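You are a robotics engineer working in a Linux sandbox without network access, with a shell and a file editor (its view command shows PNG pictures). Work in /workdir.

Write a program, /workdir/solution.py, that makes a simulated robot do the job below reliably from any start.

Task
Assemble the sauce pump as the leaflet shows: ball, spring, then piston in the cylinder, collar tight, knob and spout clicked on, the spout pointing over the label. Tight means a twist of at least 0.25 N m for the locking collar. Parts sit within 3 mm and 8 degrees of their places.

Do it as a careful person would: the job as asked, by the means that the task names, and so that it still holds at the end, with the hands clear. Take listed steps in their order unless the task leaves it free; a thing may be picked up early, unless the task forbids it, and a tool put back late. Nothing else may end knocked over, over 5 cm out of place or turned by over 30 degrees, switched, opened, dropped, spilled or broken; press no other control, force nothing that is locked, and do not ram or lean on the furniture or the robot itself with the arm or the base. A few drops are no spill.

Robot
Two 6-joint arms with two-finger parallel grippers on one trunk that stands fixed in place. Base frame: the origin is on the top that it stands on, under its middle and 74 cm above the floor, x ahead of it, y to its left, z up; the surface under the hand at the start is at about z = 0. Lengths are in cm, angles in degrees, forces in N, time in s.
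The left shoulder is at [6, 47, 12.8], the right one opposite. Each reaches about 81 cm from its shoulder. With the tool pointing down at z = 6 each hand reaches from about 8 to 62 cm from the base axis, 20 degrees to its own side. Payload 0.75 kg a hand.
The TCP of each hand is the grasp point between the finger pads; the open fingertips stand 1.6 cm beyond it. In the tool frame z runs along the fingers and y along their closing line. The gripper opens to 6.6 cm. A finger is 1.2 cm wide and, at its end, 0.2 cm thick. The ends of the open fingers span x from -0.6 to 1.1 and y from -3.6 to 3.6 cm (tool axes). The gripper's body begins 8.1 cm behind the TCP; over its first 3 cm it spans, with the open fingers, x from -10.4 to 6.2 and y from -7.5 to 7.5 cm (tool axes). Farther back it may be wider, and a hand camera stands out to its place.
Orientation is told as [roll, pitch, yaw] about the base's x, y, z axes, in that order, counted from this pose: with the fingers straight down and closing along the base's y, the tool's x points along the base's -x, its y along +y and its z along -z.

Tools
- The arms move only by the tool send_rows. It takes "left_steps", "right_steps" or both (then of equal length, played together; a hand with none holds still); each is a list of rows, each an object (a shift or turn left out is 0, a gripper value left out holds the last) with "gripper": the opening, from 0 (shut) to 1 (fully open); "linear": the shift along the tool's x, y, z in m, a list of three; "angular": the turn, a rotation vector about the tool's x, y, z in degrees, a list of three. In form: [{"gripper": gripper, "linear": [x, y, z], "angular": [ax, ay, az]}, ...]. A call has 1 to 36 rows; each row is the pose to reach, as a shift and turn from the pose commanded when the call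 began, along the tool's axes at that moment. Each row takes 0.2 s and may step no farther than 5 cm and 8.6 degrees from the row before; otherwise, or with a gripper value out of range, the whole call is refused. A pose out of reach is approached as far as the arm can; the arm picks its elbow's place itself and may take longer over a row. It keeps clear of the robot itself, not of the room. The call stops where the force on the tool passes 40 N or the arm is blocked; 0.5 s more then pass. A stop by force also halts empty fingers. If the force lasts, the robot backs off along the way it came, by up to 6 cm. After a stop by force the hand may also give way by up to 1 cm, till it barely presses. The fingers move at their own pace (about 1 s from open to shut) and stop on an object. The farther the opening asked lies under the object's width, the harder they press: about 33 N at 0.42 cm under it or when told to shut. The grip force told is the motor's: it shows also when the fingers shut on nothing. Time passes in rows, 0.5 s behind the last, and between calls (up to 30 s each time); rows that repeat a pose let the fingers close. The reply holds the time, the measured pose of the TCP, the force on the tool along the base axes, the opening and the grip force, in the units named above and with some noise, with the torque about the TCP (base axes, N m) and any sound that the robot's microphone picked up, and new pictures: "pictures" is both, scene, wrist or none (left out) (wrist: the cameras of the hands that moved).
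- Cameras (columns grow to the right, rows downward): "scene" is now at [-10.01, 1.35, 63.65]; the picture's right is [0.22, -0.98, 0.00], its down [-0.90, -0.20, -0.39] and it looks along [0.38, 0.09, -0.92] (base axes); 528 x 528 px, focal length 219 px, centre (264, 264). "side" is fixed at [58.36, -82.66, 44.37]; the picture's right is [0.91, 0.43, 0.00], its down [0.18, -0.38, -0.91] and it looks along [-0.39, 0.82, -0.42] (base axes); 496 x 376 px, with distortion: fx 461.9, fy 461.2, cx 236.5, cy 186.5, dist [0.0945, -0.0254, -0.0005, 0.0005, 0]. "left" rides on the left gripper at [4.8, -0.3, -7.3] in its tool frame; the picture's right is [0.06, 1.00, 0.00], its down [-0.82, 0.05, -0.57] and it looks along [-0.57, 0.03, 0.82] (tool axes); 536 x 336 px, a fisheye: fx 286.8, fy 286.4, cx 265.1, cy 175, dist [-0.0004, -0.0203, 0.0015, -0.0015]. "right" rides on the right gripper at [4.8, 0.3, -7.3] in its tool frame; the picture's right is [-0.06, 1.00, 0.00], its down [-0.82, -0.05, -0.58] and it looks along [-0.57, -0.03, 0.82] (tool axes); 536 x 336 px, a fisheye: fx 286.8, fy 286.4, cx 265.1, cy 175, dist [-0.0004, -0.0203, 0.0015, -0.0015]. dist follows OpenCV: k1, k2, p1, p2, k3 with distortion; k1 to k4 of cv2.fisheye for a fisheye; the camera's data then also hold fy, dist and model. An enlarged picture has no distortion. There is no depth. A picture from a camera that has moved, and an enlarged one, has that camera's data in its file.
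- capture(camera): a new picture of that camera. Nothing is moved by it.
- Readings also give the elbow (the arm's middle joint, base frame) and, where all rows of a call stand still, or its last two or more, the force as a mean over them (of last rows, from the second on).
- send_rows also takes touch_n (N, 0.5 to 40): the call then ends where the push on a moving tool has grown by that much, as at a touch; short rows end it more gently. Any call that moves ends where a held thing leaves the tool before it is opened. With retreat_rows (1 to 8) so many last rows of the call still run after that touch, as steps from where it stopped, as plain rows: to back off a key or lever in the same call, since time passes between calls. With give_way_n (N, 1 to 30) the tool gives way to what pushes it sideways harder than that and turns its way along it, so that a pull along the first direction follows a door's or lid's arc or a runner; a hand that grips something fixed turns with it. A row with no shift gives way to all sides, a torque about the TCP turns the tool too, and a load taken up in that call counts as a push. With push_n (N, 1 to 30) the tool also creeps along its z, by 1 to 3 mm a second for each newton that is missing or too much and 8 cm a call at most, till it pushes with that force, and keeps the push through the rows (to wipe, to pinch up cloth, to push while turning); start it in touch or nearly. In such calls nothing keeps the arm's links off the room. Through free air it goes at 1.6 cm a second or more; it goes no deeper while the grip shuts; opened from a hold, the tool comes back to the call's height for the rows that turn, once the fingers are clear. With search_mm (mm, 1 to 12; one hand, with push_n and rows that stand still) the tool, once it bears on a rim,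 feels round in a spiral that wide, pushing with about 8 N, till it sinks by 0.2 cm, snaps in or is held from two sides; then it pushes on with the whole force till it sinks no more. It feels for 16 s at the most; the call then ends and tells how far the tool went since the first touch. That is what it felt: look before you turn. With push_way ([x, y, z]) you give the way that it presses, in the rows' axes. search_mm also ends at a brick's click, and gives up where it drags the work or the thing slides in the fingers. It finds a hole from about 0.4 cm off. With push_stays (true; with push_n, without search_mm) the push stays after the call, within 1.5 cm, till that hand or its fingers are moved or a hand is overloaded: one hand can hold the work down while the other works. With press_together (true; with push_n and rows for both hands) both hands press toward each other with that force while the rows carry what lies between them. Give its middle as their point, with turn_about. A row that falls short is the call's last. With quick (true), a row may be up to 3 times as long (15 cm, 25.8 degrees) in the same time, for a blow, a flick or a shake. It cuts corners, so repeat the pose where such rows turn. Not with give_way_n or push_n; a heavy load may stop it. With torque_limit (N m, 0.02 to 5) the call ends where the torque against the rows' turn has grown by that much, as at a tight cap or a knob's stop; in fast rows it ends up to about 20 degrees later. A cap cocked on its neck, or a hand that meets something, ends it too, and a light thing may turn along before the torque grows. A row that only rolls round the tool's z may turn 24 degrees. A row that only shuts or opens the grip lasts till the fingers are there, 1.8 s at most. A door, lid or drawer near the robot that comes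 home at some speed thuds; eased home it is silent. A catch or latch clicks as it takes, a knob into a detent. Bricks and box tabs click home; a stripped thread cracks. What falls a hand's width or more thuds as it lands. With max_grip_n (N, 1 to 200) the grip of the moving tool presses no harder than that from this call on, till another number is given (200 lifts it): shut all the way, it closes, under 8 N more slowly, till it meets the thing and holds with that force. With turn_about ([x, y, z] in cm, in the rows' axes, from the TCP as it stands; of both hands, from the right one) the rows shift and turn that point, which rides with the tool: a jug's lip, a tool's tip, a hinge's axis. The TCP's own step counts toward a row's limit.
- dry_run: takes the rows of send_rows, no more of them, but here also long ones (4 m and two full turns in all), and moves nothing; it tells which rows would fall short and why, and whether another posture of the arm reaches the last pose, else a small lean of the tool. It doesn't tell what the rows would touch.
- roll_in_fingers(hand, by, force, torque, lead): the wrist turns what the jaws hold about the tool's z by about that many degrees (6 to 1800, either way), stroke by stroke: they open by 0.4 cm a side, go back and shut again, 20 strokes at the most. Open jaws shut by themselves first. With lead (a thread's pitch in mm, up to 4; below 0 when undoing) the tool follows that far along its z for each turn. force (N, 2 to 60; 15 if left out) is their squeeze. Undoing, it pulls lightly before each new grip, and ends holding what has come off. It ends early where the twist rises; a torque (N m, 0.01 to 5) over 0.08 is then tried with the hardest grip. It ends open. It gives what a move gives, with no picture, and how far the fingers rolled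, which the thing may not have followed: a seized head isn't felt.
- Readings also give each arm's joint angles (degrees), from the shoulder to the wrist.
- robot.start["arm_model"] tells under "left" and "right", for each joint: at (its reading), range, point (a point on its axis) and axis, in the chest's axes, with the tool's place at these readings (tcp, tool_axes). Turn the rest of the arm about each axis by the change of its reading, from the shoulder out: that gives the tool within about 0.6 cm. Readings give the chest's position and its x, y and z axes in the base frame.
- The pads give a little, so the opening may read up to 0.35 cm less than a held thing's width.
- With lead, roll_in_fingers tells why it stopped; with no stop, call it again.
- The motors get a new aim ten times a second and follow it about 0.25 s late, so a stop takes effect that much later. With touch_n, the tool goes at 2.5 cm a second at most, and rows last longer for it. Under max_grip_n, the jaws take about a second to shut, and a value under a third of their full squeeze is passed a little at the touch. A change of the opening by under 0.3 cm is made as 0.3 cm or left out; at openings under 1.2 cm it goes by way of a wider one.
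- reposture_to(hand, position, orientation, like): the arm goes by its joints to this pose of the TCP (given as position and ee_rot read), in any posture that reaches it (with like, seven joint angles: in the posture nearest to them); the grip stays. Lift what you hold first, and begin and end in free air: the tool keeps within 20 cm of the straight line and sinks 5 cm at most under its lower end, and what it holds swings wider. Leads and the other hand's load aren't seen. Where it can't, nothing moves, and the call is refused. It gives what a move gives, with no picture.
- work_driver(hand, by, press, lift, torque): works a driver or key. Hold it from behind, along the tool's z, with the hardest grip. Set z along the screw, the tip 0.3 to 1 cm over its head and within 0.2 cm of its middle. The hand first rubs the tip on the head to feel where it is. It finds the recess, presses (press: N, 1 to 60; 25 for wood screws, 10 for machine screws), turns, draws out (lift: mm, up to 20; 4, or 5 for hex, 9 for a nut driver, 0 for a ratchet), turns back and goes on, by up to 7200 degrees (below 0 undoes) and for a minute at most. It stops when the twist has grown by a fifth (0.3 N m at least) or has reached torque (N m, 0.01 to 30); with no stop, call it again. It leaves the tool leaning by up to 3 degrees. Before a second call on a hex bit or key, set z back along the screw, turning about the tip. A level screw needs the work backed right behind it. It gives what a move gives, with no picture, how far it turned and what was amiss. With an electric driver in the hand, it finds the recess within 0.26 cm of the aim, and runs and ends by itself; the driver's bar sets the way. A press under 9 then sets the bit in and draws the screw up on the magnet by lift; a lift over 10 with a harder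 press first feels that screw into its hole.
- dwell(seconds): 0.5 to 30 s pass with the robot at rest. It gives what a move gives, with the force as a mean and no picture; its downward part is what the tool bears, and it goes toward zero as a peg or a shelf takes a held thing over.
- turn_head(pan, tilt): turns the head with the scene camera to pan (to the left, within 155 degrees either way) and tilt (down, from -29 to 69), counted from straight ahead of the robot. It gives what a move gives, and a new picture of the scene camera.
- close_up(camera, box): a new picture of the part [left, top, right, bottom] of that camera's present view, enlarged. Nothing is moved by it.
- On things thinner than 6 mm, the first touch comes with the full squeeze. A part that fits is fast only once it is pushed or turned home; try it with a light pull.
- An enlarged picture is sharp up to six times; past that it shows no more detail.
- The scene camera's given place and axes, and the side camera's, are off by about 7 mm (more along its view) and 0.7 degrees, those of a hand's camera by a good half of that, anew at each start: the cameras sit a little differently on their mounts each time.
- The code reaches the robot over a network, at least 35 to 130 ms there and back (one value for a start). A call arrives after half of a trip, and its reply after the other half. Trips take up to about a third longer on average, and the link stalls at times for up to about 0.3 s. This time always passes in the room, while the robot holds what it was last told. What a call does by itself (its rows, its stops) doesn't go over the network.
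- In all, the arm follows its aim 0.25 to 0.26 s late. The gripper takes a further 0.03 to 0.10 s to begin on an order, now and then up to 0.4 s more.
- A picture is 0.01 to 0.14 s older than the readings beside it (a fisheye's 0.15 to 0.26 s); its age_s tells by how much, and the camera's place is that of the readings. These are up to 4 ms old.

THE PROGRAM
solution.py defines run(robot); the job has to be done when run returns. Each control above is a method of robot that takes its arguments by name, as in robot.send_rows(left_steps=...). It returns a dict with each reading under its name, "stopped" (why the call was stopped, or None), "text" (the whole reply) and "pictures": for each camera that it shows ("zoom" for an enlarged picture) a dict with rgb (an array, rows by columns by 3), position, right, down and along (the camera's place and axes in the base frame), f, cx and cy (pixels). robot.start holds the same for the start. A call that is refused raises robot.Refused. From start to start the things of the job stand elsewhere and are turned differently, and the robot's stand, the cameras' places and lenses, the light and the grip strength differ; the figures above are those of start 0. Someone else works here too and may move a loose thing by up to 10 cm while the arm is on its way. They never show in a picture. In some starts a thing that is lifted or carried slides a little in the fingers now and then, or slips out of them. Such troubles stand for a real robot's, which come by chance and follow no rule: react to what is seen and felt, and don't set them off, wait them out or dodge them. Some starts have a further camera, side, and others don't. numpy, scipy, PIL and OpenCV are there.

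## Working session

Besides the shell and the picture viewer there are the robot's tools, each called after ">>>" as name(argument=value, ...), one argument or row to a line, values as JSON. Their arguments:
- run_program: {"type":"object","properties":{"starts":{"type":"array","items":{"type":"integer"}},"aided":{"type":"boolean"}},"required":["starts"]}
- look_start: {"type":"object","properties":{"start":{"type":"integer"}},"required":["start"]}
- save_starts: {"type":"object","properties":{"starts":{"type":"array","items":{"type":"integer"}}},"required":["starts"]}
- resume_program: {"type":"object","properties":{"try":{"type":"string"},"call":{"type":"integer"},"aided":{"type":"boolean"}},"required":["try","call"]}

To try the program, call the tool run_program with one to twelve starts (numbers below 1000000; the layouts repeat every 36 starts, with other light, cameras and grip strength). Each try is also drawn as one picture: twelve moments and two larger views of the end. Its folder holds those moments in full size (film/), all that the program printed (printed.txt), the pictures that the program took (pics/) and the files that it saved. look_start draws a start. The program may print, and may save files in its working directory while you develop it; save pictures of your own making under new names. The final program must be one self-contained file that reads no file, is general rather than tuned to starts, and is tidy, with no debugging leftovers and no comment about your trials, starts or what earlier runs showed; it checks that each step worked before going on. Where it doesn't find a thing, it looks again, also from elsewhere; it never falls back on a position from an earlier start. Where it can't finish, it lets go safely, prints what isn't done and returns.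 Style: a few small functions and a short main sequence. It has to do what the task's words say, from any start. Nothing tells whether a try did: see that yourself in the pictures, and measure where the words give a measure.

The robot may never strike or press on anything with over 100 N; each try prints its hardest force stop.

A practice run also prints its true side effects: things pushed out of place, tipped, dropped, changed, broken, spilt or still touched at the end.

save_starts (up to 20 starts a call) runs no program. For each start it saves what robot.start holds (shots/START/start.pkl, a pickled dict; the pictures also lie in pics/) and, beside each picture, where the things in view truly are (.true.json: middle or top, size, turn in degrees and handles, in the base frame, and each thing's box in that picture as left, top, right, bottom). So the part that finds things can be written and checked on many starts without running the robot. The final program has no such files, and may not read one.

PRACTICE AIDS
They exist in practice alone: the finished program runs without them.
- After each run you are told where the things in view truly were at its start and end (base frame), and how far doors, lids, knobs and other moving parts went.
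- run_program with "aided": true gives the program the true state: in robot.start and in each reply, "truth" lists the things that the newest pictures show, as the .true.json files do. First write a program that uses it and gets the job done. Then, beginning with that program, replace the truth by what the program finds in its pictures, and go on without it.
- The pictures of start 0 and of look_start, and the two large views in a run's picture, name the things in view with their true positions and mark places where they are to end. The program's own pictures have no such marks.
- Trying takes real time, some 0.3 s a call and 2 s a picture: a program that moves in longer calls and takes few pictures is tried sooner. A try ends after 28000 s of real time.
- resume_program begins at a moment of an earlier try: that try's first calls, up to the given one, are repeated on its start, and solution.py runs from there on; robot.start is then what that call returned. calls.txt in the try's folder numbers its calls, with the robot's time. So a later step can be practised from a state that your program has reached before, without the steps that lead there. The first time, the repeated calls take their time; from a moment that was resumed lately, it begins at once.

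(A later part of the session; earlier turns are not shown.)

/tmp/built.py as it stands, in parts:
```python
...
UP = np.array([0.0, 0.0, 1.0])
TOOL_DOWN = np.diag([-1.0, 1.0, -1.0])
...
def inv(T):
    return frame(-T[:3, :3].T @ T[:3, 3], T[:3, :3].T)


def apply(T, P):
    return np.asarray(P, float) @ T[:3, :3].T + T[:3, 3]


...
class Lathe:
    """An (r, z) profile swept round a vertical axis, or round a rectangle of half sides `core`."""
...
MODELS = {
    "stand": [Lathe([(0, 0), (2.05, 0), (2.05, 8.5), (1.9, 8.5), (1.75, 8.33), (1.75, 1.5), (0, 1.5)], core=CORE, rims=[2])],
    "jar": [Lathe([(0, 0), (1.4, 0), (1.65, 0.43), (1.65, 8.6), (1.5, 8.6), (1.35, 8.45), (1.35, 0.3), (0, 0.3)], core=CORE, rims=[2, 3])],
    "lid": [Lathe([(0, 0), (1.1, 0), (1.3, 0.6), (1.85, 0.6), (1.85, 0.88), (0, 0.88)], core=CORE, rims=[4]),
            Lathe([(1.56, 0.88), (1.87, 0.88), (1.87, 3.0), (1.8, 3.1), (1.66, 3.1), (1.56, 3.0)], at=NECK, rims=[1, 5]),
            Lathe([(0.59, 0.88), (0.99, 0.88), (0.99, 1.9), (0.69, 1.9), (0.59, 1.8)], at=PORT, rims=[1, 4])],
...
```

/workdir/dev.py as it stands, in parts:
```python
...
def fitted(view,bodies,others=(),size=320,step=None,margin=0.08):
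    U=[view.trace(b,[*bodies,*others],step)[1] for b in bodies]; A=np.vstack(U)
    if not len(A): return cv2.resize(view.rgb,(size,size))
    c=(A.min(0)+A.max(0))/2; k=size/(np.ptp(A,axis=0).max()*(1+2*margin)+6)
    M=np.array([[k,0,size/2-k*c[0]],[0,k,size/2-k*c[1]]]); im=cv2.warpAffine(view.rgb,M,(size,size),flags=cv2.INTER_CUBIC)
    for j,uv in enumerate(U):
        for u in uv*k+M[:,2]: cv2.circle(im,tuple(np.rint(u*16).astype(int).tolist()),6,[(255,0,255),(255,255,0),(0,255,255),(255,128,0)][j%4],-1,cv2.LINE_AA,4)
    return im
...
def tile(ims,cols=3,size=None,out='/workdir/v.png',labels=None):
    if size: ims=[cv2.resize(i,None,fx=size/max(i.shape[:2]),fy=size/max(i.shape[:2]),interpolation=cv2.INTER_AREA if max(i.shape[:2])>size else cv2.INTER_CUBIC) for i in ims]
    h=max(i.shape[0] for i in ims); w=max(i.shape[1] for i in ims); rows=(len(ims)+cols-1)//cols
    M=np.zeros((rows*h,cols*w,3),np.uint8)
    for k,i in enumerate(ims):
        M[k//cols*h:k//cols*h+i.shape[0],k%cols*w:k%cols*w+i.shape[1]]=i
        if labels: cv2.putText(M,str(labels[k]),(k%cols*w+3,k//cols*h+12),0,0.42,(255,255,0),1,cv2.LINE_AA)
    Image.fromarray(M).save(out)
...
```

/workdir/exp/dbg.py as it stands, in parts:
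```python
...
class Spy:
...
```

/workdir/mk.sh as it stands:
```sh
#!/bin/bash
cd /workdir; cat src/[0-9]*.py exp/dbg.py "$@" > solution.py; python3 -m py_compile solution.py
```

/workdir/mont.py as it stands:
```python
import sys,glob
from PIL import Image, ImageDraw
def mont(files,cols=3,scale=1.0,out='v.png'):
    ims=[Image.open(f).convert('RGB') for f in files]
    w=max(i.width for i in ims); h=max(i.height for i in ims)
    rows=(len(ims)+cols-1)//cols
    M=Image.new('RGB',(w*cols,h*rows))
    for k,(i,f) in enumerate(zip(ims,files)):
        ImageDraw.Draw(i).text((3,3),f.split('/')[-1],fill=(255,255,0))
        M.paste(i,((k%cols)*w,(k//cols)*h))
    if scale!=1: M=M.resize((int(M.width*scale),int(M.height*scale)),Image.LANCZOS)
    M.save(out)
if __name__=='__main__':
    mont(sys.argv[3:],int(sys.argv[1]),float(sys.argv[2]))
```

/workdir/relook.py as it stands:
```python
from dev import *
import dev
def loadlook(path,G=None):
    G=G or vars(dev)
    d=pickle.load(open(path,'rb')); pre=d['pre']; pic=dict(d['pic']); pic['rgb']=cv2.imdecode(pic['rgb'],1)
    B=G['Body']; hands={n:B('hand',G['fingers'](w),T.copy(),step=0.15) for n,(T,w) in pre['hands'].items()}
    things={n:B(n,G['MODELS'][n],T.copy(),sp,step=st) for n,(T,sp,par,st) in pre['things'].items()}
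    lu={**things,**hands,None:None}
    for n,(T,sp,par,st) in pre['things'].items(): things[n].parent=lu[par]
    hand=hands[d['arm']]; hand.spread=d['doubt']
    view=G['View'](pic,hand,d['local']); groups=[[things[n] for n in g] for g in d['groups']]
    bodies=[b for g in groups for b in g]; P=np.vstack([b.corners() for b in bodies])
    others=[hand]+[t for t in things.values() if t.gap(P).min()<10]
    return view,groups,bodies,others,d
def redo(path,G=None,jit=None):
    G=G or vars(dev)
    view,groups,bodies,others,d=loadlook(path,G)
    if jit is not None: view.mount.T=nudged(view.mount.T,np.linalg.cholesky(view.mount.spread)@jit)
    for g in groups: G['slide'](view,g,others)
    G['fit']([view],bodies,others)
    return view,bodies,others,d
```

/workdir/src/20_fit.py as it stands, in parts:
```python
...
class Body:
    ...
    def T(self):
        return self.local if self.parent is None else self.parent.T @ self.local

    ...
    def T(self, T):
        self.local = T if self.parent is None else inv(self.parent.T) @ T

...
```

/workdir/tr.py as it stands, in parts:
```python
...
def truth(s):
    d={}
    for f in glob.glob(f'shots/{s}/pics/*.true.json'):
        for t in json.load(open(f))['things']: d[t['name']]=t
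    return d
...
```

```bash
cd /workdir; sed -n 10,140p runs/017_start7/printed.txt | cut -c1-260; python3 mont.py 4 0.6 runs/017_start7/look0{10,11,12,15,16,17,20,21,23,24,25,29}.jpg
```

```text
[-0.   -0.25  0.14  0.79 -2.08  1.91 -0.27  0.1   0.18 -0.23 -0.62 -0.37 -0.17]
== checkpoint cal call 34 pics 7 clock 82.8 cpu 2
== jar right tilt 20.000000000314866 -0.34 [47.63 52.86 44.95 -6.3  65.41 14.36] 0.03393720999999994
 look6 #38 r ok hand[ 0.02 -0.11 -0.16 -0.47  0.31 -0.05] 0.2s jar:0.73/152[-0.09  0.11 -0.01] t0/0
 look7 #41 r ok hand[ 0.01 -0.01 -0.04 -0.06  0.05  0.02] 0.2s jar:0.80/104[-0.12  0.12  0.01] t0/0
width 0.15
    #49 rows14 miss[-0.15 -0.09  0.49  0.32 -1.11 -0.01] z21.25 F[10.8, 18.1, 3.4] w0.15
    #50 rows14 miss[-0.01 -0.11  0.38 -0.06 -0.48  0.18] z26.59 F[5.1, 15.7, 5.5] w0.15
    #51 rows4 miss[-0.27 -0.17  0.64  0.98 -0.46  0.16] z19.96 F[-0.8, -0.9, 2.8] w0.15
 look8 #52 r ok hand[-0.11 -0.03 -0.16 -0.19  0.2  -0.18] 0.2s stand:0.92/57[ 0.14 -0.1  -0.  ] t0/0 jar:0.67/78[-0.14 -0.07 -0.05] t1/1
    #53 rows5 miss[ 0.    0.11 -0.33 -0.36  0.07 -0.29] z18.35 F[1.5, 4.9, 4.6] w0.15
    #54 rows1 miss[ 0.13 -0.03  0.13 -0.22  0.08  0.21] z17.81 F[5.3, 10.6, 3.3] w0.15
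    #55 rows1 miss[ 0.08 -0.1  -0.08 -0.27  0.    0.08] z17.60 F[6.7, 10.4, 2.3] w0.15
    #56 rows1 miss[ 0.06 -0.05 -0.25 -0.09 -0.09  0.17] z17.43 F[6.9, 11.1, 1.0] w0.15
 look9 #57 r ok hand[-0.02  0.05  0.   -0.03 -0.04  0.  ] 0.2s jar:0.65/78[-0.21 -0.22 -0.11] t0/0 stand:0.46/9[ 0.06 -0.05 -0.  ] t0/0
    #58 rows1 miss[ 0.02  0.    0.17  0.17 -0.02 -0.41] z17.33 F[6.5, 12.4, 1.5] w0.15
    #59 rows1 miss[-0.16  0.02  0.06  0.21  0.26  0.08] z17.22 F[1.9, 4.7, 3.6] w0.15
    #60 rows1 miss[-0.02 -0.04  0.05 -0.01 -0.17  0.22] z17.21 F[-3.2, -7.4, -2.9] w0.15
    #61 rows1 miss[ 0.03  0.11  0.1   0.39 -0.25 -0.15] z17.26 F[-2.0, -6.0, -2.7] w0.15
    #62 rows1 miss[-0.07 -0.01 -0.01 -0.01  0.26  0.05] z17.15 F[-6.4, -11.0, -5.2] w0.15
    #63 rows1 miss[ 0.08 -0.1   0.21  0.04 -0.08 -0.15] z16.87 F[0.6, 2.2, 4.5] w0.15
    #64 rows1 miss[-0.    0.02  0.01 -0.05 -0.03 -0.06] z16.52 F[2.0, 0.9, 4.5] w0.15
    #65 rows1 miss[-0.02  0.07  0.04 -0.05 -0.03 -0.06] z16.31 F[1.7, 1.4, 3.7] w0.15
    #66 rows1 miss[-0.04  0.03  0.   -0.05 -0.03  0.03] z16.06 F[-0.2, 1.2, 8.0] w0.15
entered -0.09993660946492966
    #67 rows1 miss[-0.1  -0.05  0.08 -0.01  0.04  0.04] z15.14 F[0.5, 2.3, 4.7] w0.15
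    #68 rows1 miss[-0.01  0.06 -0.09 -0.01  0.03  0.21] z14.05 F[0.4, 1.6, 4.7] w0.15
    #69 rows1 miss[ 0.02 -0.04 -0.08  0.07 -0.02  0.08] z12.97 F[-0.3, 0.9, 5.9] w0.15
    #70 rows1 miss[-0.04  0.07  0.18 -0.01 -0.18 -0.09] z12.15 F[0.9, 1.7, 4.4] w0.15
    #71 rows1 miss[-0.05 -0.06 -0.07  0.03 -0.12  0.01] z11.09 F[0.9, 2.0, 5.1] w0.15
    #72 rows1 miss[-0.05 -0.   -0.09  0.02  0.51 -0.11] z10.48 F[-0.3, 1.3, 4.7] w0.15
    #73 rows1 miss[-0.04  0.05  0.21 -0.02 -0.    0.33] z10.44 F[-1.2, 1.9, 14.5] w0.15
    #74 rows1 miss[-0.04  0.05  0.23  0.21 -0.22  0.39] z10.42 F[-2.2, -0.7, 18.8] w0.15
    #75 rows1 miss[-0.04  0.05  0.25  0.3  -0.26  0.19] z10.42 F[-4.2, -2.4, 17.8] w0.15
    #76 rows1 miss[-0.04  0.05  0.25  0.47 -0.13 -0.05] z10.42 F[-3.9, -1.4, 21.3] w0.15
seated 0.36433569424588264
    #78 rows4 miss[ 0.04 -0.16 -0.89 -0.72  0.2   0.03] z13.41 F[0.2, 0.4, -7.8] w2.55
    #79 rows1 miss[-0.02 -0.    0.04 -0.32  0.1   0.07] z14.33 F[1.2, 0.4, -7.2] w2.55
 look10 #80 r ok hand[-0.03  0.03  0.22  0.53  0.21 -0.41] 0.2s jar:0.67/149[-0.05  0.09  0.1 ] t0/0 stand:0.46/51[-0.1   0.07 -0.01] t0/0
truth {'stand': ([20.3, -3.0, 4.3], 60.0, 0), 'jar': ([20.5, -3.0, 5.7], -119.0, 0)}
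== checkpoint jar call 80 pics 12 clock 129.3 cpu 4
== lid left tilt 10.000000000649868 0.17 [-44.98  12.79 118.58  12.38  53.9   62.2 ] 0.06515865999999981
 look11 #89 l ok hand[ 0.09 -0.1  -0.04 -1.    0.18  0.33] 0.2s lid:0.74/205[ 0.03 -0.24  0.  ] t0/0
 look12 #92 l ok hand[ 0.15  0.04  0.07  0.02 -0.08 -0.05] 0.2s lid:0.78/189[ 0.04 -0.16 -0.01] t0/0
width 3.72
    #99 rows14 miss[ 0.31  0.13  0.28 -0.14 -0.39 -0.1 ] z10.97 F[-7.4, 10.3, -5.7] w3.72
    #100 rows14 miss[ 0.21  0.03 -0.11  0.62 -0.09 -0.03] z15.18 F[-7.1, 13.2, -7.7] w3.72
    #101 rows14 miss[ 0.03 -0.04  0.05 -0.01 -0.31 -0.14] z20.13 F[-5.8, 15.7, -10.6] w3.72
    #102 rows12 miss[-0.09 -0.25  0.17  0.03 -0.04  0.32] z15.73 F[-4.0, 15.2, -6.1] w3.72
 look13 #103 l ok hand[-0.2  -0.16  0.06 -0.41  0.19 -0.3 ] 0.3s jar:0.76/37[0.02 0.13 0.11] t0/0 stand:0.76/35[-0.01  0.15 -0.01] t0/0 lid:0.79/155[-0.39 -0.26  0.3 ] t0/1
    #104 rows2 miss[ 0.04  0.11 -0.18  0.04  0.07 -0.26] z14.86 F[-7.1, 21.3, -8.4] w3.72
    #105 rows1 miss[-0.01 -0.01  0.06 -0.1  -0.06  0.31] z14.10 F[0.0, 0.5, 1.5] w3.72
 look14 #106 l ok hand[-0.02 -0.01 -0.02  0.    0.    0.  ] 0.3s lid:0.78/155[-0.49 -0.3   0.3 ] t0/1 jar:0.00/0[0.02 0.13 0.11] t0/0 stand:0.00/0[-0.01  0.15 -0.01] t0/0
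    #107 rows1 miss[-0.07  0.01  0.12  0.08  0.09 -0.23] z13.66 F[0.5, -4.4, 4.0] w3.72
    #108 rows1 miss[-0.06  0.04 -0.05  0.09  0.09 -0.22] z13.49 F[1.5, -4.7, 3.4] w3.72
    #109 rows1 miss[ 0.03 -0.09 -0.14  0.24 -0.05  0.16] z13.40 F[-4.2, 13.8, -4.3] w3.72
    #110 rows1 miss[ 0.01 -0.09 -0.22  0.22  0.04  0.16] z13.32 F[6.7, -17.8, 0.4] w3.72
    #111 rows1 miss[-0.03 -0.1  -0.22  0.09  0.09 -0.12] z13.32 F[5.7, -15.9, -1.3] w3.72
    #112 rows1 miss[-0.16  0.08  0.19  0.03  0.27 -0.4 ] z13.12 F[7.1, -21.1, 4.8] w3.72
    #113 rows1 miss[-0.22  0.06  0.18 -0.32  0.07 -0.21] z13.02 F[3.3, -14.2, 12.0] w3.74
    #114 rows1 miss[-0.14 -0.01  0.28 -0.42 -0.27 -0.08] z13.05 F[-9.8, 20.6, -5.6] w3.74
    #115 rows1 miss[-0.12 -0.02  0.25 -0.45 -0.17 -0.08] z13.05 F[-5.8, 5.7, 1.9] w3.74
entered 0.499224168870235
    #116 rows1 miss[-0.12 -0.03  0.27 -0.38 -0.05 -0.  ] z13.02 F[-10.7, 19.4, -1.1] w3.72
    #117 rows1 miss[-0.12 -0.08  0.25  0.06  0.19 -0.1 ] z12.99 F[-12.7, 21.4, 1.7] w3.72
    #118 rows1 miss[-0.11 -0.08  0.26  0.06  0.18 -0.2 ] z12.98 F[-1.7, -11.8, 10.1] w3.72
    #119 rows1 miss[-0.12 -0.06  0.25 -0.19  0.31 -0.16] z12.96 F[-0.2, -16.1, 13.7] w3.72
seated 0.5108694437810666
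    #121 rows4 miss[ 1.14  0.28 -1.16  0.77 -0.89  1.29] z16.70 F[-8.8, 19.4, -6.4] w5.83
    #122 rows2 miss[ 0.05 -0.14  0.12  0.01  0.23  0.17] z17.98 F[-3.3, 10.9, -8.0] w5.83
 look15 #123 l ok hand[-0.02  0.01 -0.41  0.43  0.12 -0.14] 0.3s lid:0.61/197[-0.48 -0.41  0.19] t0/5 jar:0.00/0[-0.05 -0.02  0.13] t0/0 stand:0.00/0[-0.07  0.01  0.  ] t0/0
truth {'stand': ([20.3, -3.0, 4.3], 60.0, 0), 'lid': ([20.8, -2.7, 11.4], 63.0, 5)}
== checkpoint lid call 123 pics 17 clock 190.7 cpu 6
== cylinder right tilt 10.000000000649868 -0.17 [ 65.7    0.05 114.13   8.95  63.39 -69.17] 0.24815426000000063
 look16 #133 r ok hand[-0.32  0.05  0.01 -0.27  0.84 -0.09] 0.3s cylinder:0.81/338[-0.45 -0.26 -0.  ] t0/0
 look17 #136 r ok hand[-0.1   0.09  0.02  0.18 -0.01 -0.08] 0.3s cylinder:0.81/344[-0.5  -0.21 -0.03] t0/0
width 3.43
    #144 rows14 miss[-0.01 -0.19  0.35  0.34 -0.32  0.27] z22.78 F[-3.6, -11.0, -6.8] w3.43
    #145 rows9 miss[-0.02 -0.   -0.02 -0.05  0.41  0.09] z26.78 F[-4.9, -14.3, -9.6] w3.43
 look18 #146 r ok hand[-0.37 -0.25  0.05 -0.45  0.5  -0.04] 0.6s lid:0.38/198[-0.39 -0.18  0.17] t1/5 jar:0.00/0[0.08 0.22 0.12] t0/0 stand:0.88/22[ 0.08  0.24 -0.  ] t0/0 cylinder:0.77/347[-0.74 -0.59  0.36] t1/1
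    #147 rows5 miss[0.   0.06 0.05 0.07 0.08 0.04] z26.12 F[-6.6, -19.0, -12.6] w3.43
    #148 rows1 miss[ 0.23  0.08  0.03 -0.64 -0.3  -0.2 ] z25.10 F[6.2, 15.7, 8.0] w3.43
    #149 rows1 miss[-0.05  0.17 -0.69 -0.44  0.46  0.01] z24.38 F[7.4, 21.8, 8.7] w3.43
    #150 rows1 miss[-0.    0.   -0.3  -0.34  0.16  0.09] z24.77 F[0.1, -1.1, -8.1] w3.43
 look19 #151 r ok hand[ 0.07  0.15 -0.3  -0.33 -0.19  0.44] 0.6s cylinder:0.74/348[-0.55 -0.52  0.11] t1/0 lid:0.70/112[-0.52 -0.47  0.43] t1/4 jar:0.00/0[-0.21 -0.09  0.16] t1/0 stand:0.00/0[-0.19 -0.01  0.01] t0/0
    #152 rows1 miss[ 0.27 -0.07  0.31  0.27 -0.36 -0.2 ] z24.96 F[7.4, 21.1, 8.6] w3.43
    #153 rows1 miss[ 0.02 -0.06  0.21  0.23 -0.14 -0.18] z24.86 F[2.7, 8.6, 4.5] w3.43
    #154 rows1 miss[-0.09 -0.06  0.    0.07  0.11  0.06] z24.65 F[2.6, 7.2, 6.1] w3.43
    #155 rows1 miss[-0.09 -0.05  0.    0.07  0.11  0.06] z24.65 F[-3.3, -7.9, -5.1] w3.43
    #156 rows1 miss[-0.09 -0.04  0.02  0.07  0.11  0.06] z24.67 F[-4.7, -12.5, -8.7] w3.43
    #157 rows1 miss[-0.02  0.04  0.12  0.18 -0.05  0.  ] z24.28 F[2.9, 7.6, 6.9] w3.43
    #158 rows1 miss[ 0.06  0.04  0.14  0.07 -0.24 -0.02] z24.10 F[2.2, 6.3, 6.3] w3.43
    #159 rows1 miss[ 0.05 -0.06  0.13  0.35 -0.29 -0.18] z23.98 F[6.4, 17.9, 12.0] w3.43
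    #160 rows1 miss[-0.08 -0.06  0.16  0.25  0.22  0.3 ] z23.90 F[-3.9, -10.7, -3.6] w3.43
    #161 rows1 miss[-0.09 -0.11  0.11 -0.1   0.01 -0.1 ] z23.75 F[1.2, 3.9, 9.3] w3.43
entered 0.11109532531808242
    #162 rows1 miss[ 0.01  0.03  0.21 -0.01  0.07 -0.15] z22.97 F[2.5, 9.8, 7.6] w3.43
    #163 rows1 miss[ 0.02  0.04 -0.3  -0.14  0.09  0.28] z21.66 F[3.4, 14.0, 7.0] w3.43
    #164 rows1 miss[-0.01  0.07 -0.11 -0.37  0.07  0.04] z20.55 F[4.5, 15.2, 7.0] w3.43
    #165 rows1 miss[ 0.03  0.09 -0.31 -0.37  0.07 -0.05] z19.24 F[5.7, 16.2, 6.1] w3.43
    #166 rows1 miss[-0.    0.08 -0.22 -0.18 -0.05  0.04] z18.02 F[5.0, 18.9, 5.4] w3.43
    #167 rows1 miss[0.01 0.06 0.05 0.11 0.25 0.09] z17.08 F[4.4, 17.7, 3.8] w3.43
    #168 rows1 miss[-0.02  0.06  0.03  0.27 -0.   -0.02] z16.11 F[2.6, 8.5, 5.5] w3.43
    #169 rows1 miss[ 0.   -0.06 -0.03  0.24 -0.15  0.11] z15.29 F[0.5, 8.3, 4.9] w3.43
    #170 rows1 miss[-0.01 -0.09  0.25  0.23 -0.15 -0.2 ] z15.16 F[2.5, 6.9, 5.6] w3.43
    #171 rows1 miss[ 0.01 -0.05  0.16  0.04 -0.04 -0.17] z15.01 F[-3.6, -9.0, -1.7] w3.43
    #172 rows1 miss[-0.    0.02  0.09  0.33 -0.1   0.39] z14.86 F[0.5, 3.4, 5.4] w3.43
    #173 rows1 miss[-0.01  0.02  0.2   0.19 -0.08  0.3 ] z14.81 F[-0.6, -0.6, 5.3] w3.43
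    #174 rows1 miss[-0.01  0.03  0.25  0.17 -0.06 -0.4 ] z14.81 F[-1.0, -0.1, 7.8] w3.43
seated 0.26160047792368957
    #176 rows4 miss[ 0.17 -0.02 -1.1  -0.77  0.31  0.04] z18.19 F[-0.6, -0.1, -8.3] w5.63
    #177 rows1 miss[ 0.06 -0.06  0.01 -0.27 -0.07  0.  ] z19.30 F[0.3, -0.6, -8.3] w5.63
 look20 #178 r ok hand[-0.15 -0.1  -0.01 -0.64  0.33  0.25] 0.5s cylinder:0.64/195[-0.76 -0.87  0.12] t2/4 lid:0.80/53[-0.75 -0.74  0.4 ] t3/4 jar:0.00/0[-0.28 -0.27  0.14] t2/0 stand:0.00/0[-0.23 -0.03  0.01] t0/0
truth {'stand': ([20.3, -3.0, 4.3], 60.0, 0), 'cylinder': ([19.1, -1.7, 8.6], 44.0, 4)}
== checkpoint cylinder call 178 pics 22 clock 260.8 cpu 9
== ball right tilt 10.000000000649868 -0.17 [ 34.87   9.41 120.21   9.62  45.27 -64.97] 0.33336188999999905
 look21 #183 r ok hand[ 0.14  0.14  0.14  0.24 -0.35 -0.06] 0.1s ball:0.66/68[-0.7  -0.07 -0.01] t0/0
 look22 #186 r ok hand[-0.12  0.03 -0.02 -0.04  0.02 -0.03] 0.1s ball:0.71/68[-0.68 -0.02 -0.01] t0/0
width 1.46
    #194 rows14 miss[ 0.18 -0.2   0.03 -0.12 -0.9  -0.21] z15.71 F[-6.9, -9.5, -5.3] w1.46
    #195 rows14 miss[-0.1   0.15  0.05 -0.34  0.18  0.03] z23.39 F[-5.0, -13.3, -7.1] w1.46
    #196 rows8 miss[-0.   -0.06  0.4   0.25 -0.48  0.29] z19.18 F[-2.8, -8.5, -1.8] w1.46
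 look23 #197 r ok hand[-0.11 -0.01  0.01 -0.17 -0.01  0.02] 0.4s cylinder:0.68/182[-0.75 -0.84  0.09] t2/4 lid:0.72/38[-0.73 -0.74  0.37] t3/4 jar:0.00/0[-0.26 -0.25  0.12] t2/0 stand:0.00/0[-0.21 -0.   -0.  ] t0/0 ball:0.71/58[-0.76 -0.53  0.33] t1/1
    #198 rows1 miss[ 0.04  0.02 -0.14 -0.22 -0.08 -0.06] z18.15 F[3.9, 12.4, 3.5] w1.46
    #199 rows1 miss[ 0.02 -0.05 -0.04 -0.1   0.34 -0.09] z17.24 F[3.4, 12.7, 4.5] w1.46
 look24 #200 r ok hand[-0.12  0.02 -0.08 -0.13  0.01 -0.01] 0.4s ball:0.77/59[-0.75 -0.55  0.26] t1/0 cylinder:0.62/81[-0.78 -0.81  0.16] t2/4 lid:0.89/5[-0.75 -0.72  0.42] t3/4 jar:0.00/0[-0.28 -0.23  0.15] t2/0 stand:0.00/0[-0.23  0.02  0.01] t0/0
    #201 rows1 miss[ 0.27 -0.05  0.04  0.23 -0.01 -0.1 ] z16.86 F[4.3, 11.2, 4.1] w1.46
    #202 rows1 miss[-0.05  0.05 -0.01  0.03 -0.37  0.38] z16.81 F[-3.5, -11.1, -3.9] w1.46
    #203 rows1 miss[-0.07 -0.01 -0.13 -0.3   0.31 -0.1 ] z16.69 F[-3.3, -8.7, -1.7] w1.46
    #204 rows1 miss[ 0.08  0.01 -0.13 -0.21  0.11 -0.04] z16.69 F[3.6, 7.4, 0.2] w1.46
    #205 rows1 miss[ 0.14  0.03 -0.24 -0.06 -0.03 -0.08] z16.58 F[6.3, 16.5, 3.4] w1.46
```

View /workdir/v.png

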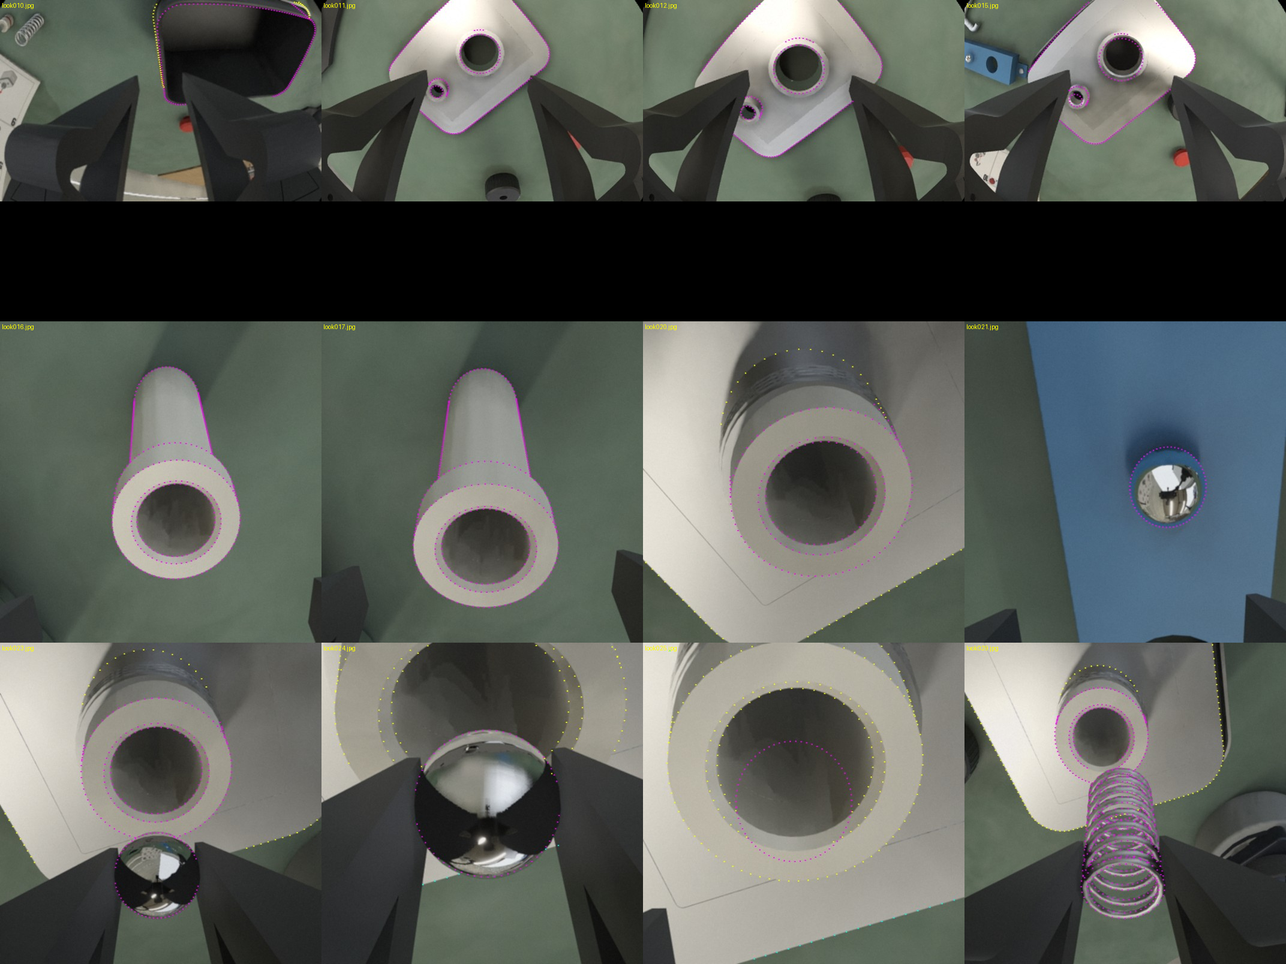

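```bash
cd /workdir; cat > exp/s1.py <<'EOF'
def run(robot):
    robot=Spy(robot); s=robot.start; print(s['left_position'],s['left_ee_rot'])
    R=Rotation.from_euler("xyz", s["left_ee_rot"], degrees=True).as_matrix() @ TOOL_DOWN
    r=robot.send_rows(left_steps=[{"linear":(R.T@[0,0,0.008]).tolist()}]*2,pictures='wrist'); print(r['text']); print(robot.truth['lid'])
    r=robot.send_rows(left_steps=[{"linear":[0,0,0]}]*3,push_n=10,search_mm=8,push_way=(R.T@-UP).tolist(),pictures='wrist'); print(r['text']); print(robot.truth['lid'])
    r=robot.send_rows(left_steps=[{"linear":[0,0,0]}]*3,push_n=10,search_mm=8,push_way=(R.T@-UP).tolist(),pictures='wrist'); print(r['text']); print(robot.truth['lid'])
    r=robot.send_rows(left_steps=[{"gripper":0.9}],pictures='wrist'); print(r['text']); print(robot.truth['lid'])
EOF
./mk.sh exp/s1.py
```

```text
(no output)
```

>>> resume_program(
  try="017_start7",
  call=115,
  aided=true,
)

```text
start 7: the program ran to its end; ended at 195 s after 4 calls; force stops 0; side effects: none; picture: runs/018_start7/film.png
truly, at the start (base frame, cm): sauce pump stand middle [20.3, -3.0, 4.3], turned 60.0 degrees; sauce jar middle [43.8, 1.8, 4.3], turned -148.0 degrees; pump lid middle [26.3, 29.4, 1.6], turned -68.0 degrees; pump cylinder middle [14.6, -20.0, 5.4], turned 53.0 degrees; valve ball middle [28.5, -28.0, 2.8], turned -90.0 degrees; pump spring middle [38.3, -16.6, 2.4], turned -155.0 degrees; pump piston middle [41.8, -21.2, 3.9], turned 18.0 degrees; locking collar middle [24.3, 11.0, 1.4], turned -166.0 degrees; plunger knob middle [34.3, 17.0, 1.4], turned -161.0 degrees; pump spout middle [20.5, -31.6, 0.9], turned -20.0 degrees; leaflet middle [58.8, -31.1, 13.3], turned -89.0 degrees
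truly, at the end (base frame, cm): sauce pump stand middle [20.3, -3.0, 4.3], turned 60.0 degrees; sauce jar middle [20.4, -3.0, 5.7], turned -120.0 degrees; pump lid middle [20.2, -3.0, 8.3], turned 85.0 degrees; pump cylinder middle [14.6, -20.0, 5.4], turned 53.0 degrees; valve ball middle [28.5, -28.0, 2.8], turned -90.0 degrees; pump spring middle [38.3, -16.6, 2.4], turned -155.0 degrees; pump piston middle [41.8, -21.2, 3.9], turned 18.0 degrees; locking collar middle [24.3, 11.0, 1.4], turned -166.0 degrees; plunger knob middle [34.3, 17.0, 1.4], turned -161.0 degrees; pump spout middle [20.5, -31.6, 0.9], turned -20.0 degrees; leaflet middle [58.8, -31.1, 13.3], turned -89.0 degrees
, 'tilt': 50, 'foot_top_z': [2.1, 17.5]}
   ! 3 send_rows {'stopped': 'stopped in row 3 (left hand): it sank and bears again, or is held from two sides; the commanded pose is now the measured one', 'the left tool went since the first touch': [-0.33, 0.08, -0.77], 'stopped in row 3 (left hand)': 'it sank and bears again, or is held from two sides; the commanded pose is now the measured one'}
clock: 194.0
left_position: [19.45, -2.13, 8.82]
left_ee_rot: [1.4, 8.0, 15.3]
left_ft_force: [-0.3, 0.2, 0.8]
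left_mean force: [2.54, -12.12, 9.23]
left_ft_torque: [-0.35, -0.31, 0.02]
left_width: 3.69
left_gripper_force: 21.8
left_joint angles: [71.6, 34.8, 0.0, 65.7, 8.1, 81.5, 85.4]
left_elbow: [13.0, 26.12, 33.99]
right_position: [27.84, -57.54, 25.71]
right_ee_rot: [0.6, -0.3, -25.1]
right_ft_force: [2.2, -2.3, 3.6]
right_mean force: [3.34, -1.69, 3.82]
right_ft_torque: [0.12, 0.24, 0.01]
right_width: 2.55
right_gripper_force: 0.2
right_joint angles: [-26.2, -22.0, 0.0, 106.6, 0.6, 95.1, -1.2]
right_elbow: [0.88, -44.48, 42.9]
left joints allow a turn about the tool's z of: [260.0, -90.0]
the left tool went since the first touch: [-0.33, 0.08, -0.77]
chest position: [0.0, -0.0, 12.79]
chest axes: [[1.0, 0.0, 0.0], [0.0, 1.0, 0.0], [0.0, 0.0, 1.0]]
head pan, tilt: [0.0, 60.0]
stopped in row 3 (left hand): it sank and bears again, or is held from two sides; the commanded pose is now the measured one
{'name': 'pump lid', 'centre': [20.5, -2.9, 8.9], 'size': [10.4, 14.0, 3.1], 'yaw': 85.0, 'tilt': 50, 'foot_top_z': [1.3, 16.6]}
clock: 195.2
left_position: [19.5, -2.03, 8.83]
left_ee_rot: [1.7, 7.9, 15.3]
left_ft_force: [-4.2, 12.3, -2.8]
left_mean force: [-3.31, 9.68, -2.78]
left_ft_torque: [-0.34, -0.05, 0.04]
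left_width: 5.88
left_gripper_force: 0.0
left_joint angles: [71.6, 34.8, 0.0, 65.7, 7.9, 81.8, 85.4]
left_elbow: [13.0, 26.12, 33.99]
right_position: [27.83, -57.54, 25.7]
right_ee_rot: [0.6, -0.3, -25.1]
right_ft_force: [2.4, -0.9, 2.6]
right_mean force: [2.8, -1.28, 2.91]
right_ft_torque: [0.08, 0.15, 0.02]
right_width: 2.55
right_gripper_force: 0.0
right_joint angles: [-26.2, -22.0, 0.0, 106.6, 0.6, 95.1, -1.2]
right_elbow: [0.88, -44.48, 42.9]
left joints allow a turn about the tool's z of: [260.0, -90.0]
chest position: [0.0, -0.0, 12.79]
chest axes: [[1.0, 0.0, 0.0], [0.0, 1.0, 0.0], [0.0, 0.0, 1.0]]
head pan, tilt: [0.0, 60.0]
{'name': 'pump lid', 'centre': [20.2, -3.0, 8.3], 'size': [10.4, 14.0, 3.1], 'yaw': 85.0, 'tilt': 48, 'foot_top_z': [0.9, 15.7]}
```

```bash
cd /workdir; grep -v "^right_\|^chest\|^head" runs/018_start7/printed.txt | head -42 | cut -c1-300
```

```text
[19.64, -1.62, 12.78] [0.5, 8.2, 16.6]
clock: 184.2
left_position: [20.2, -1.52, 13.19]
left_ee_rot: [0.7, 8.0, 17.4]
left_ft_force: [-8.6, 19.7, -7.2]
left_ft_torque: [-0.31, -0.06, 0.03]
left_width: 3.72
left_gripper_force: 22.6
left_joint angles: [70.5, 31.9, 0.0, 62.3, 8.0, 86.8, 87.3]
left_elbow: [13.0, 27.3, 35.1]
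left joints allow a turn about the tool's z of: [260.0, -80.0]
{'name': 'pump lid', 'centre': [21.5, -2.6, 11.9], 'size': [10.4, 14.0, 3.1], 'yaw': 64.0, 'tilt': 4, 'foot_top_z': [9.8, 13.9]}
   ! 2 send_rows {'stopped': 'stopped in row 3 (left hand): it sank and bears again, or is held from two sides; the commanded pose is now the measured one', 'the left tool went since the first touch': [-0.48, -0.35, -3.06], 'stopped in row 3 (left hand)': 'it sank and bears again, or is held from tw
clock: 190.4
left_position: [19.8, -2.07, 9.75]
left_ee_rot: [2.7, 7.9, 16.6]
left_ft_force: [1.9, -6.4, 2.9]
left_mean force: [-1.81, -1.16, 6.89]
left_ft_torque: [0.03, -0.09, -0.06]
left_width: 3.67
left_gripper_force: 21.3
left_joint angles: [71.2, 35.4, 0.0, 62.8, 7.9, 84.8, 86.7]
left_elbow: [13.19, 25.9, 33.79]
left joints allow a turn about the tool's z of: [260.0, -80.0]
the left tool went since the first touch: [-0.48, -0.35, -3.06]
stopped in row 3 (left hand): it sank and bears again, or is held from two sides; the commanded pose is now the measured one
{'name': 'pump lid', 'centre': [20.8, -2.9, 9.8], 'size': [10.4, 14.0, 3.1], 'yaw': 84.0, 'tilt': 50, 'foot_top_z': [2.1, 17.5]}
   ! 3 send_rows {'stopped': 'stopped in row 3 (left hand): it sank and bears again, or is held from two sides; the commanded pose is now the measured one', 'the left tool went since the first touch': [-0.33, 0.08, -0.77], 'stopped in row 3 (left hand)': 'it sank and bears again, or is held from two
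clock: 194.0
left_position: [19.45, -2.13, 8.82]
left_ee_rot: [1.4, 8.0, 15.3]
left_ft_force: [-0.3, 0.2, 0.8]
left_mean force: [2.54, -12.12, 9.23]
left_ft_torque: [-0.35, -0.31, 0.02]
left_width: 3.69
left_gripper_force: 21.8
left_joint angles: [71.6, 34.8, 0.0, 65.7, 8.1, 81.5, 85.4]
left_elbow: [13.0, 26.12, 33.99]
left joints allow a turn about the tool's z of: [260.0, -90.0]
the left tool went since the first touch: [-0.33, 0.08, -0.77]
stopped in row 3 (left hand): it sank and bears again, or is held from two sides; the commanded pose is now the measured one
{'name': 'pump lid', 'centre': [20.5, -2.9, 8.9], 'size': [10.4, 14.0, 3.1], 'yaw': 85.0, 'tilt': 50, 'foot_top_z': [1.3, 16.6]}
```

```bash
cd /workdir; python3 mont.py 3 0.8 runs/017_start7/look0{08,09,13,18,26,27}.jpg
```

```text
(no output)
```

View /workdir/v.png

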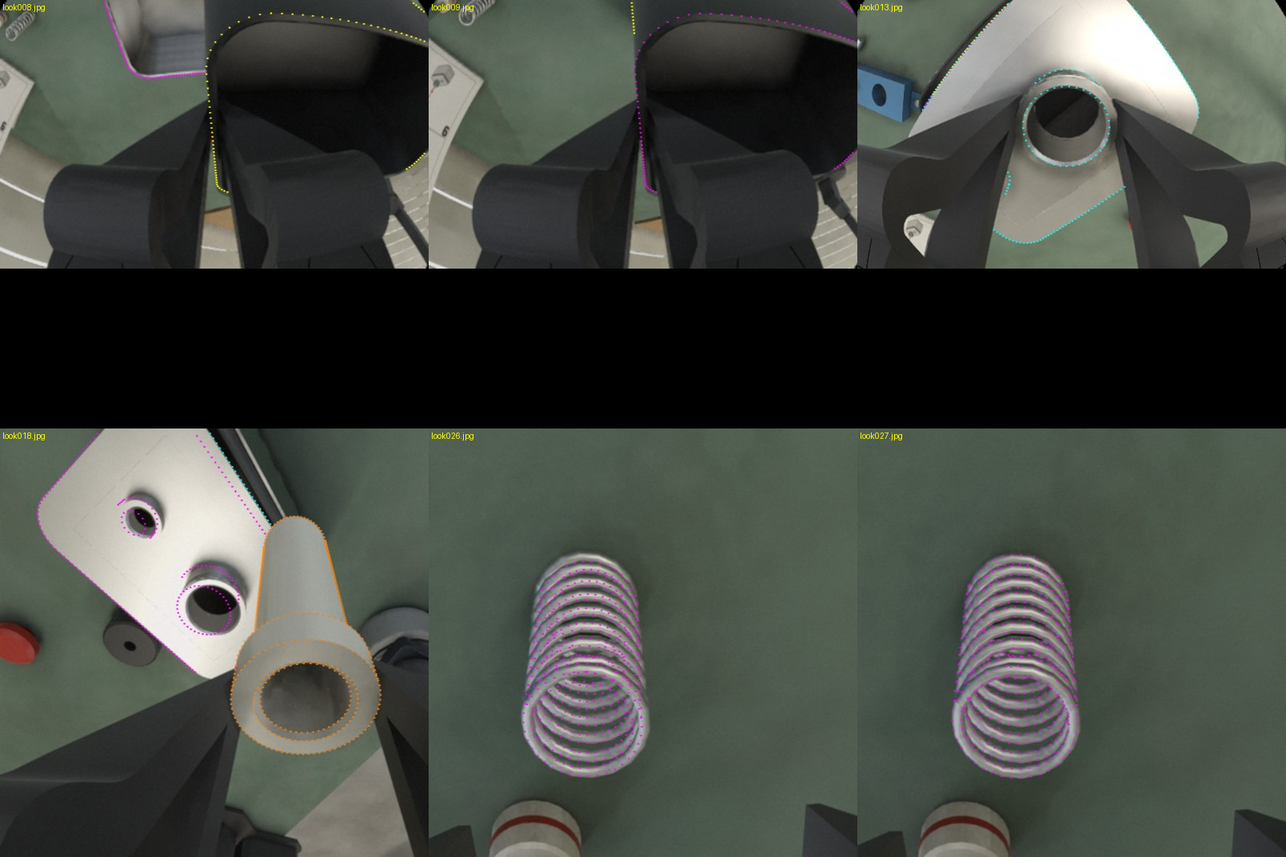

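```bash
cd /workdir; cat > t1.py <<'EOF'
from relook import *
import dev
rng=np.random.default_rng(0); ims=[]
for name,m in (('tube',dev.MODELS['spring']),('lathe',[Lathe([(0.83,0.1),(0.97,0.1),(0.97,4.7),(0.83,4.7)],rims=[1,2,3])]),('lathe2',[Lathe([(0.83,0.2),(0.95,0.2),(0.95,4.62),(0.83,4.62)],rims=[1,2,3])])):
  dev.MODELS['spring']=m
  for k in (26,27,28,29):
    p=f'runs/017_start7/look{k:03d}.pkl'; res=[]
    for j in range(5):
        v,b,o,d=redo(p,jit=None if j==0 else 0.7*rng.standard_normal(6)); s=[x for x in b if x.name=='spring'][0]; res.append(np.r_[apply(inv(v.T),apply(s.T,(0,0,4.4))),apply(inv(v.T),s.p),s.match])
    print(name,k,np.mean(res,0),np.std(res,0)); ims.append(fitted(v,[s],o,size=300))
tile(ims,4)
EOF
python3 t1.py
```

```text
tube 26 [-0.75 -3.94 13.59 -0.84 -7.08 16.66  0.35] [0.05 0.03 0.37 0.02 0.05 0.39 0.06]
tube 27 [-0.71 -4.03 13.24 -0.84 -7.19 16.3   0.39] [0.   0.   0.01 0.   0.   0.01 0.  ]
tube 28 [ 0.2  -2.21 11.15  0.15 -5.32 14.26  0.46] [0.   0.   0.01 0.   0.   0.   0.  ]
tube 29 [ 0.1  -0.54  8.83  0.05 -3.63 11.96  0.34] [0. 0. 0. 0. 0. 0. 0.]
lathe 26 [-0.76 -4.18 13.84 -0.88 -7.3  16.94  0.44] [0.04 0.12 0.28 0.05 0.13 0.26 0.03]
lathe 27 [-0.76 -4.32 13.79 -0.9  -7.41 16.92  0.46] [0.03 0.13 0.21 0.03 0.11 0.23 0.04]
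lathe 28 [ 0.2  -2.28 11.19  0.16 -5.38 14.3   0.55] [0.   0.01 0.03 0.   0.01 0.03 0.01]
lathe 29 [ 0.11 -0.61  8.84  0.07 -3.59 12.09  0.46] [0.   0.   0.   0.01 0.   0.   0.  ]
lathe2 26 [-0.78 -4.24 13.81 -0.89 -7.35 16.92  0.39] [0.   0.01 0.03 0.05 0.01 0.02 0.02]
lathe2 27 [-0.77 -4.26 13.62 -0.89 -7.37 16.73  0.43] [0.03 0.12 0.22 0.03 0.11 0.23 0.05]
lathe2 28 [ 0.19 -2.21 11.14  0.15 -5.31 14.27  0.48] [0.   0.   0.01 0.01 0.   0.01 0.01]
lathe2 29 [ 0.11 -0.53  8.86  0.1  -3.62 11.99  0.48] [0. 0. 0. 0. 0. 0. 0.]
```

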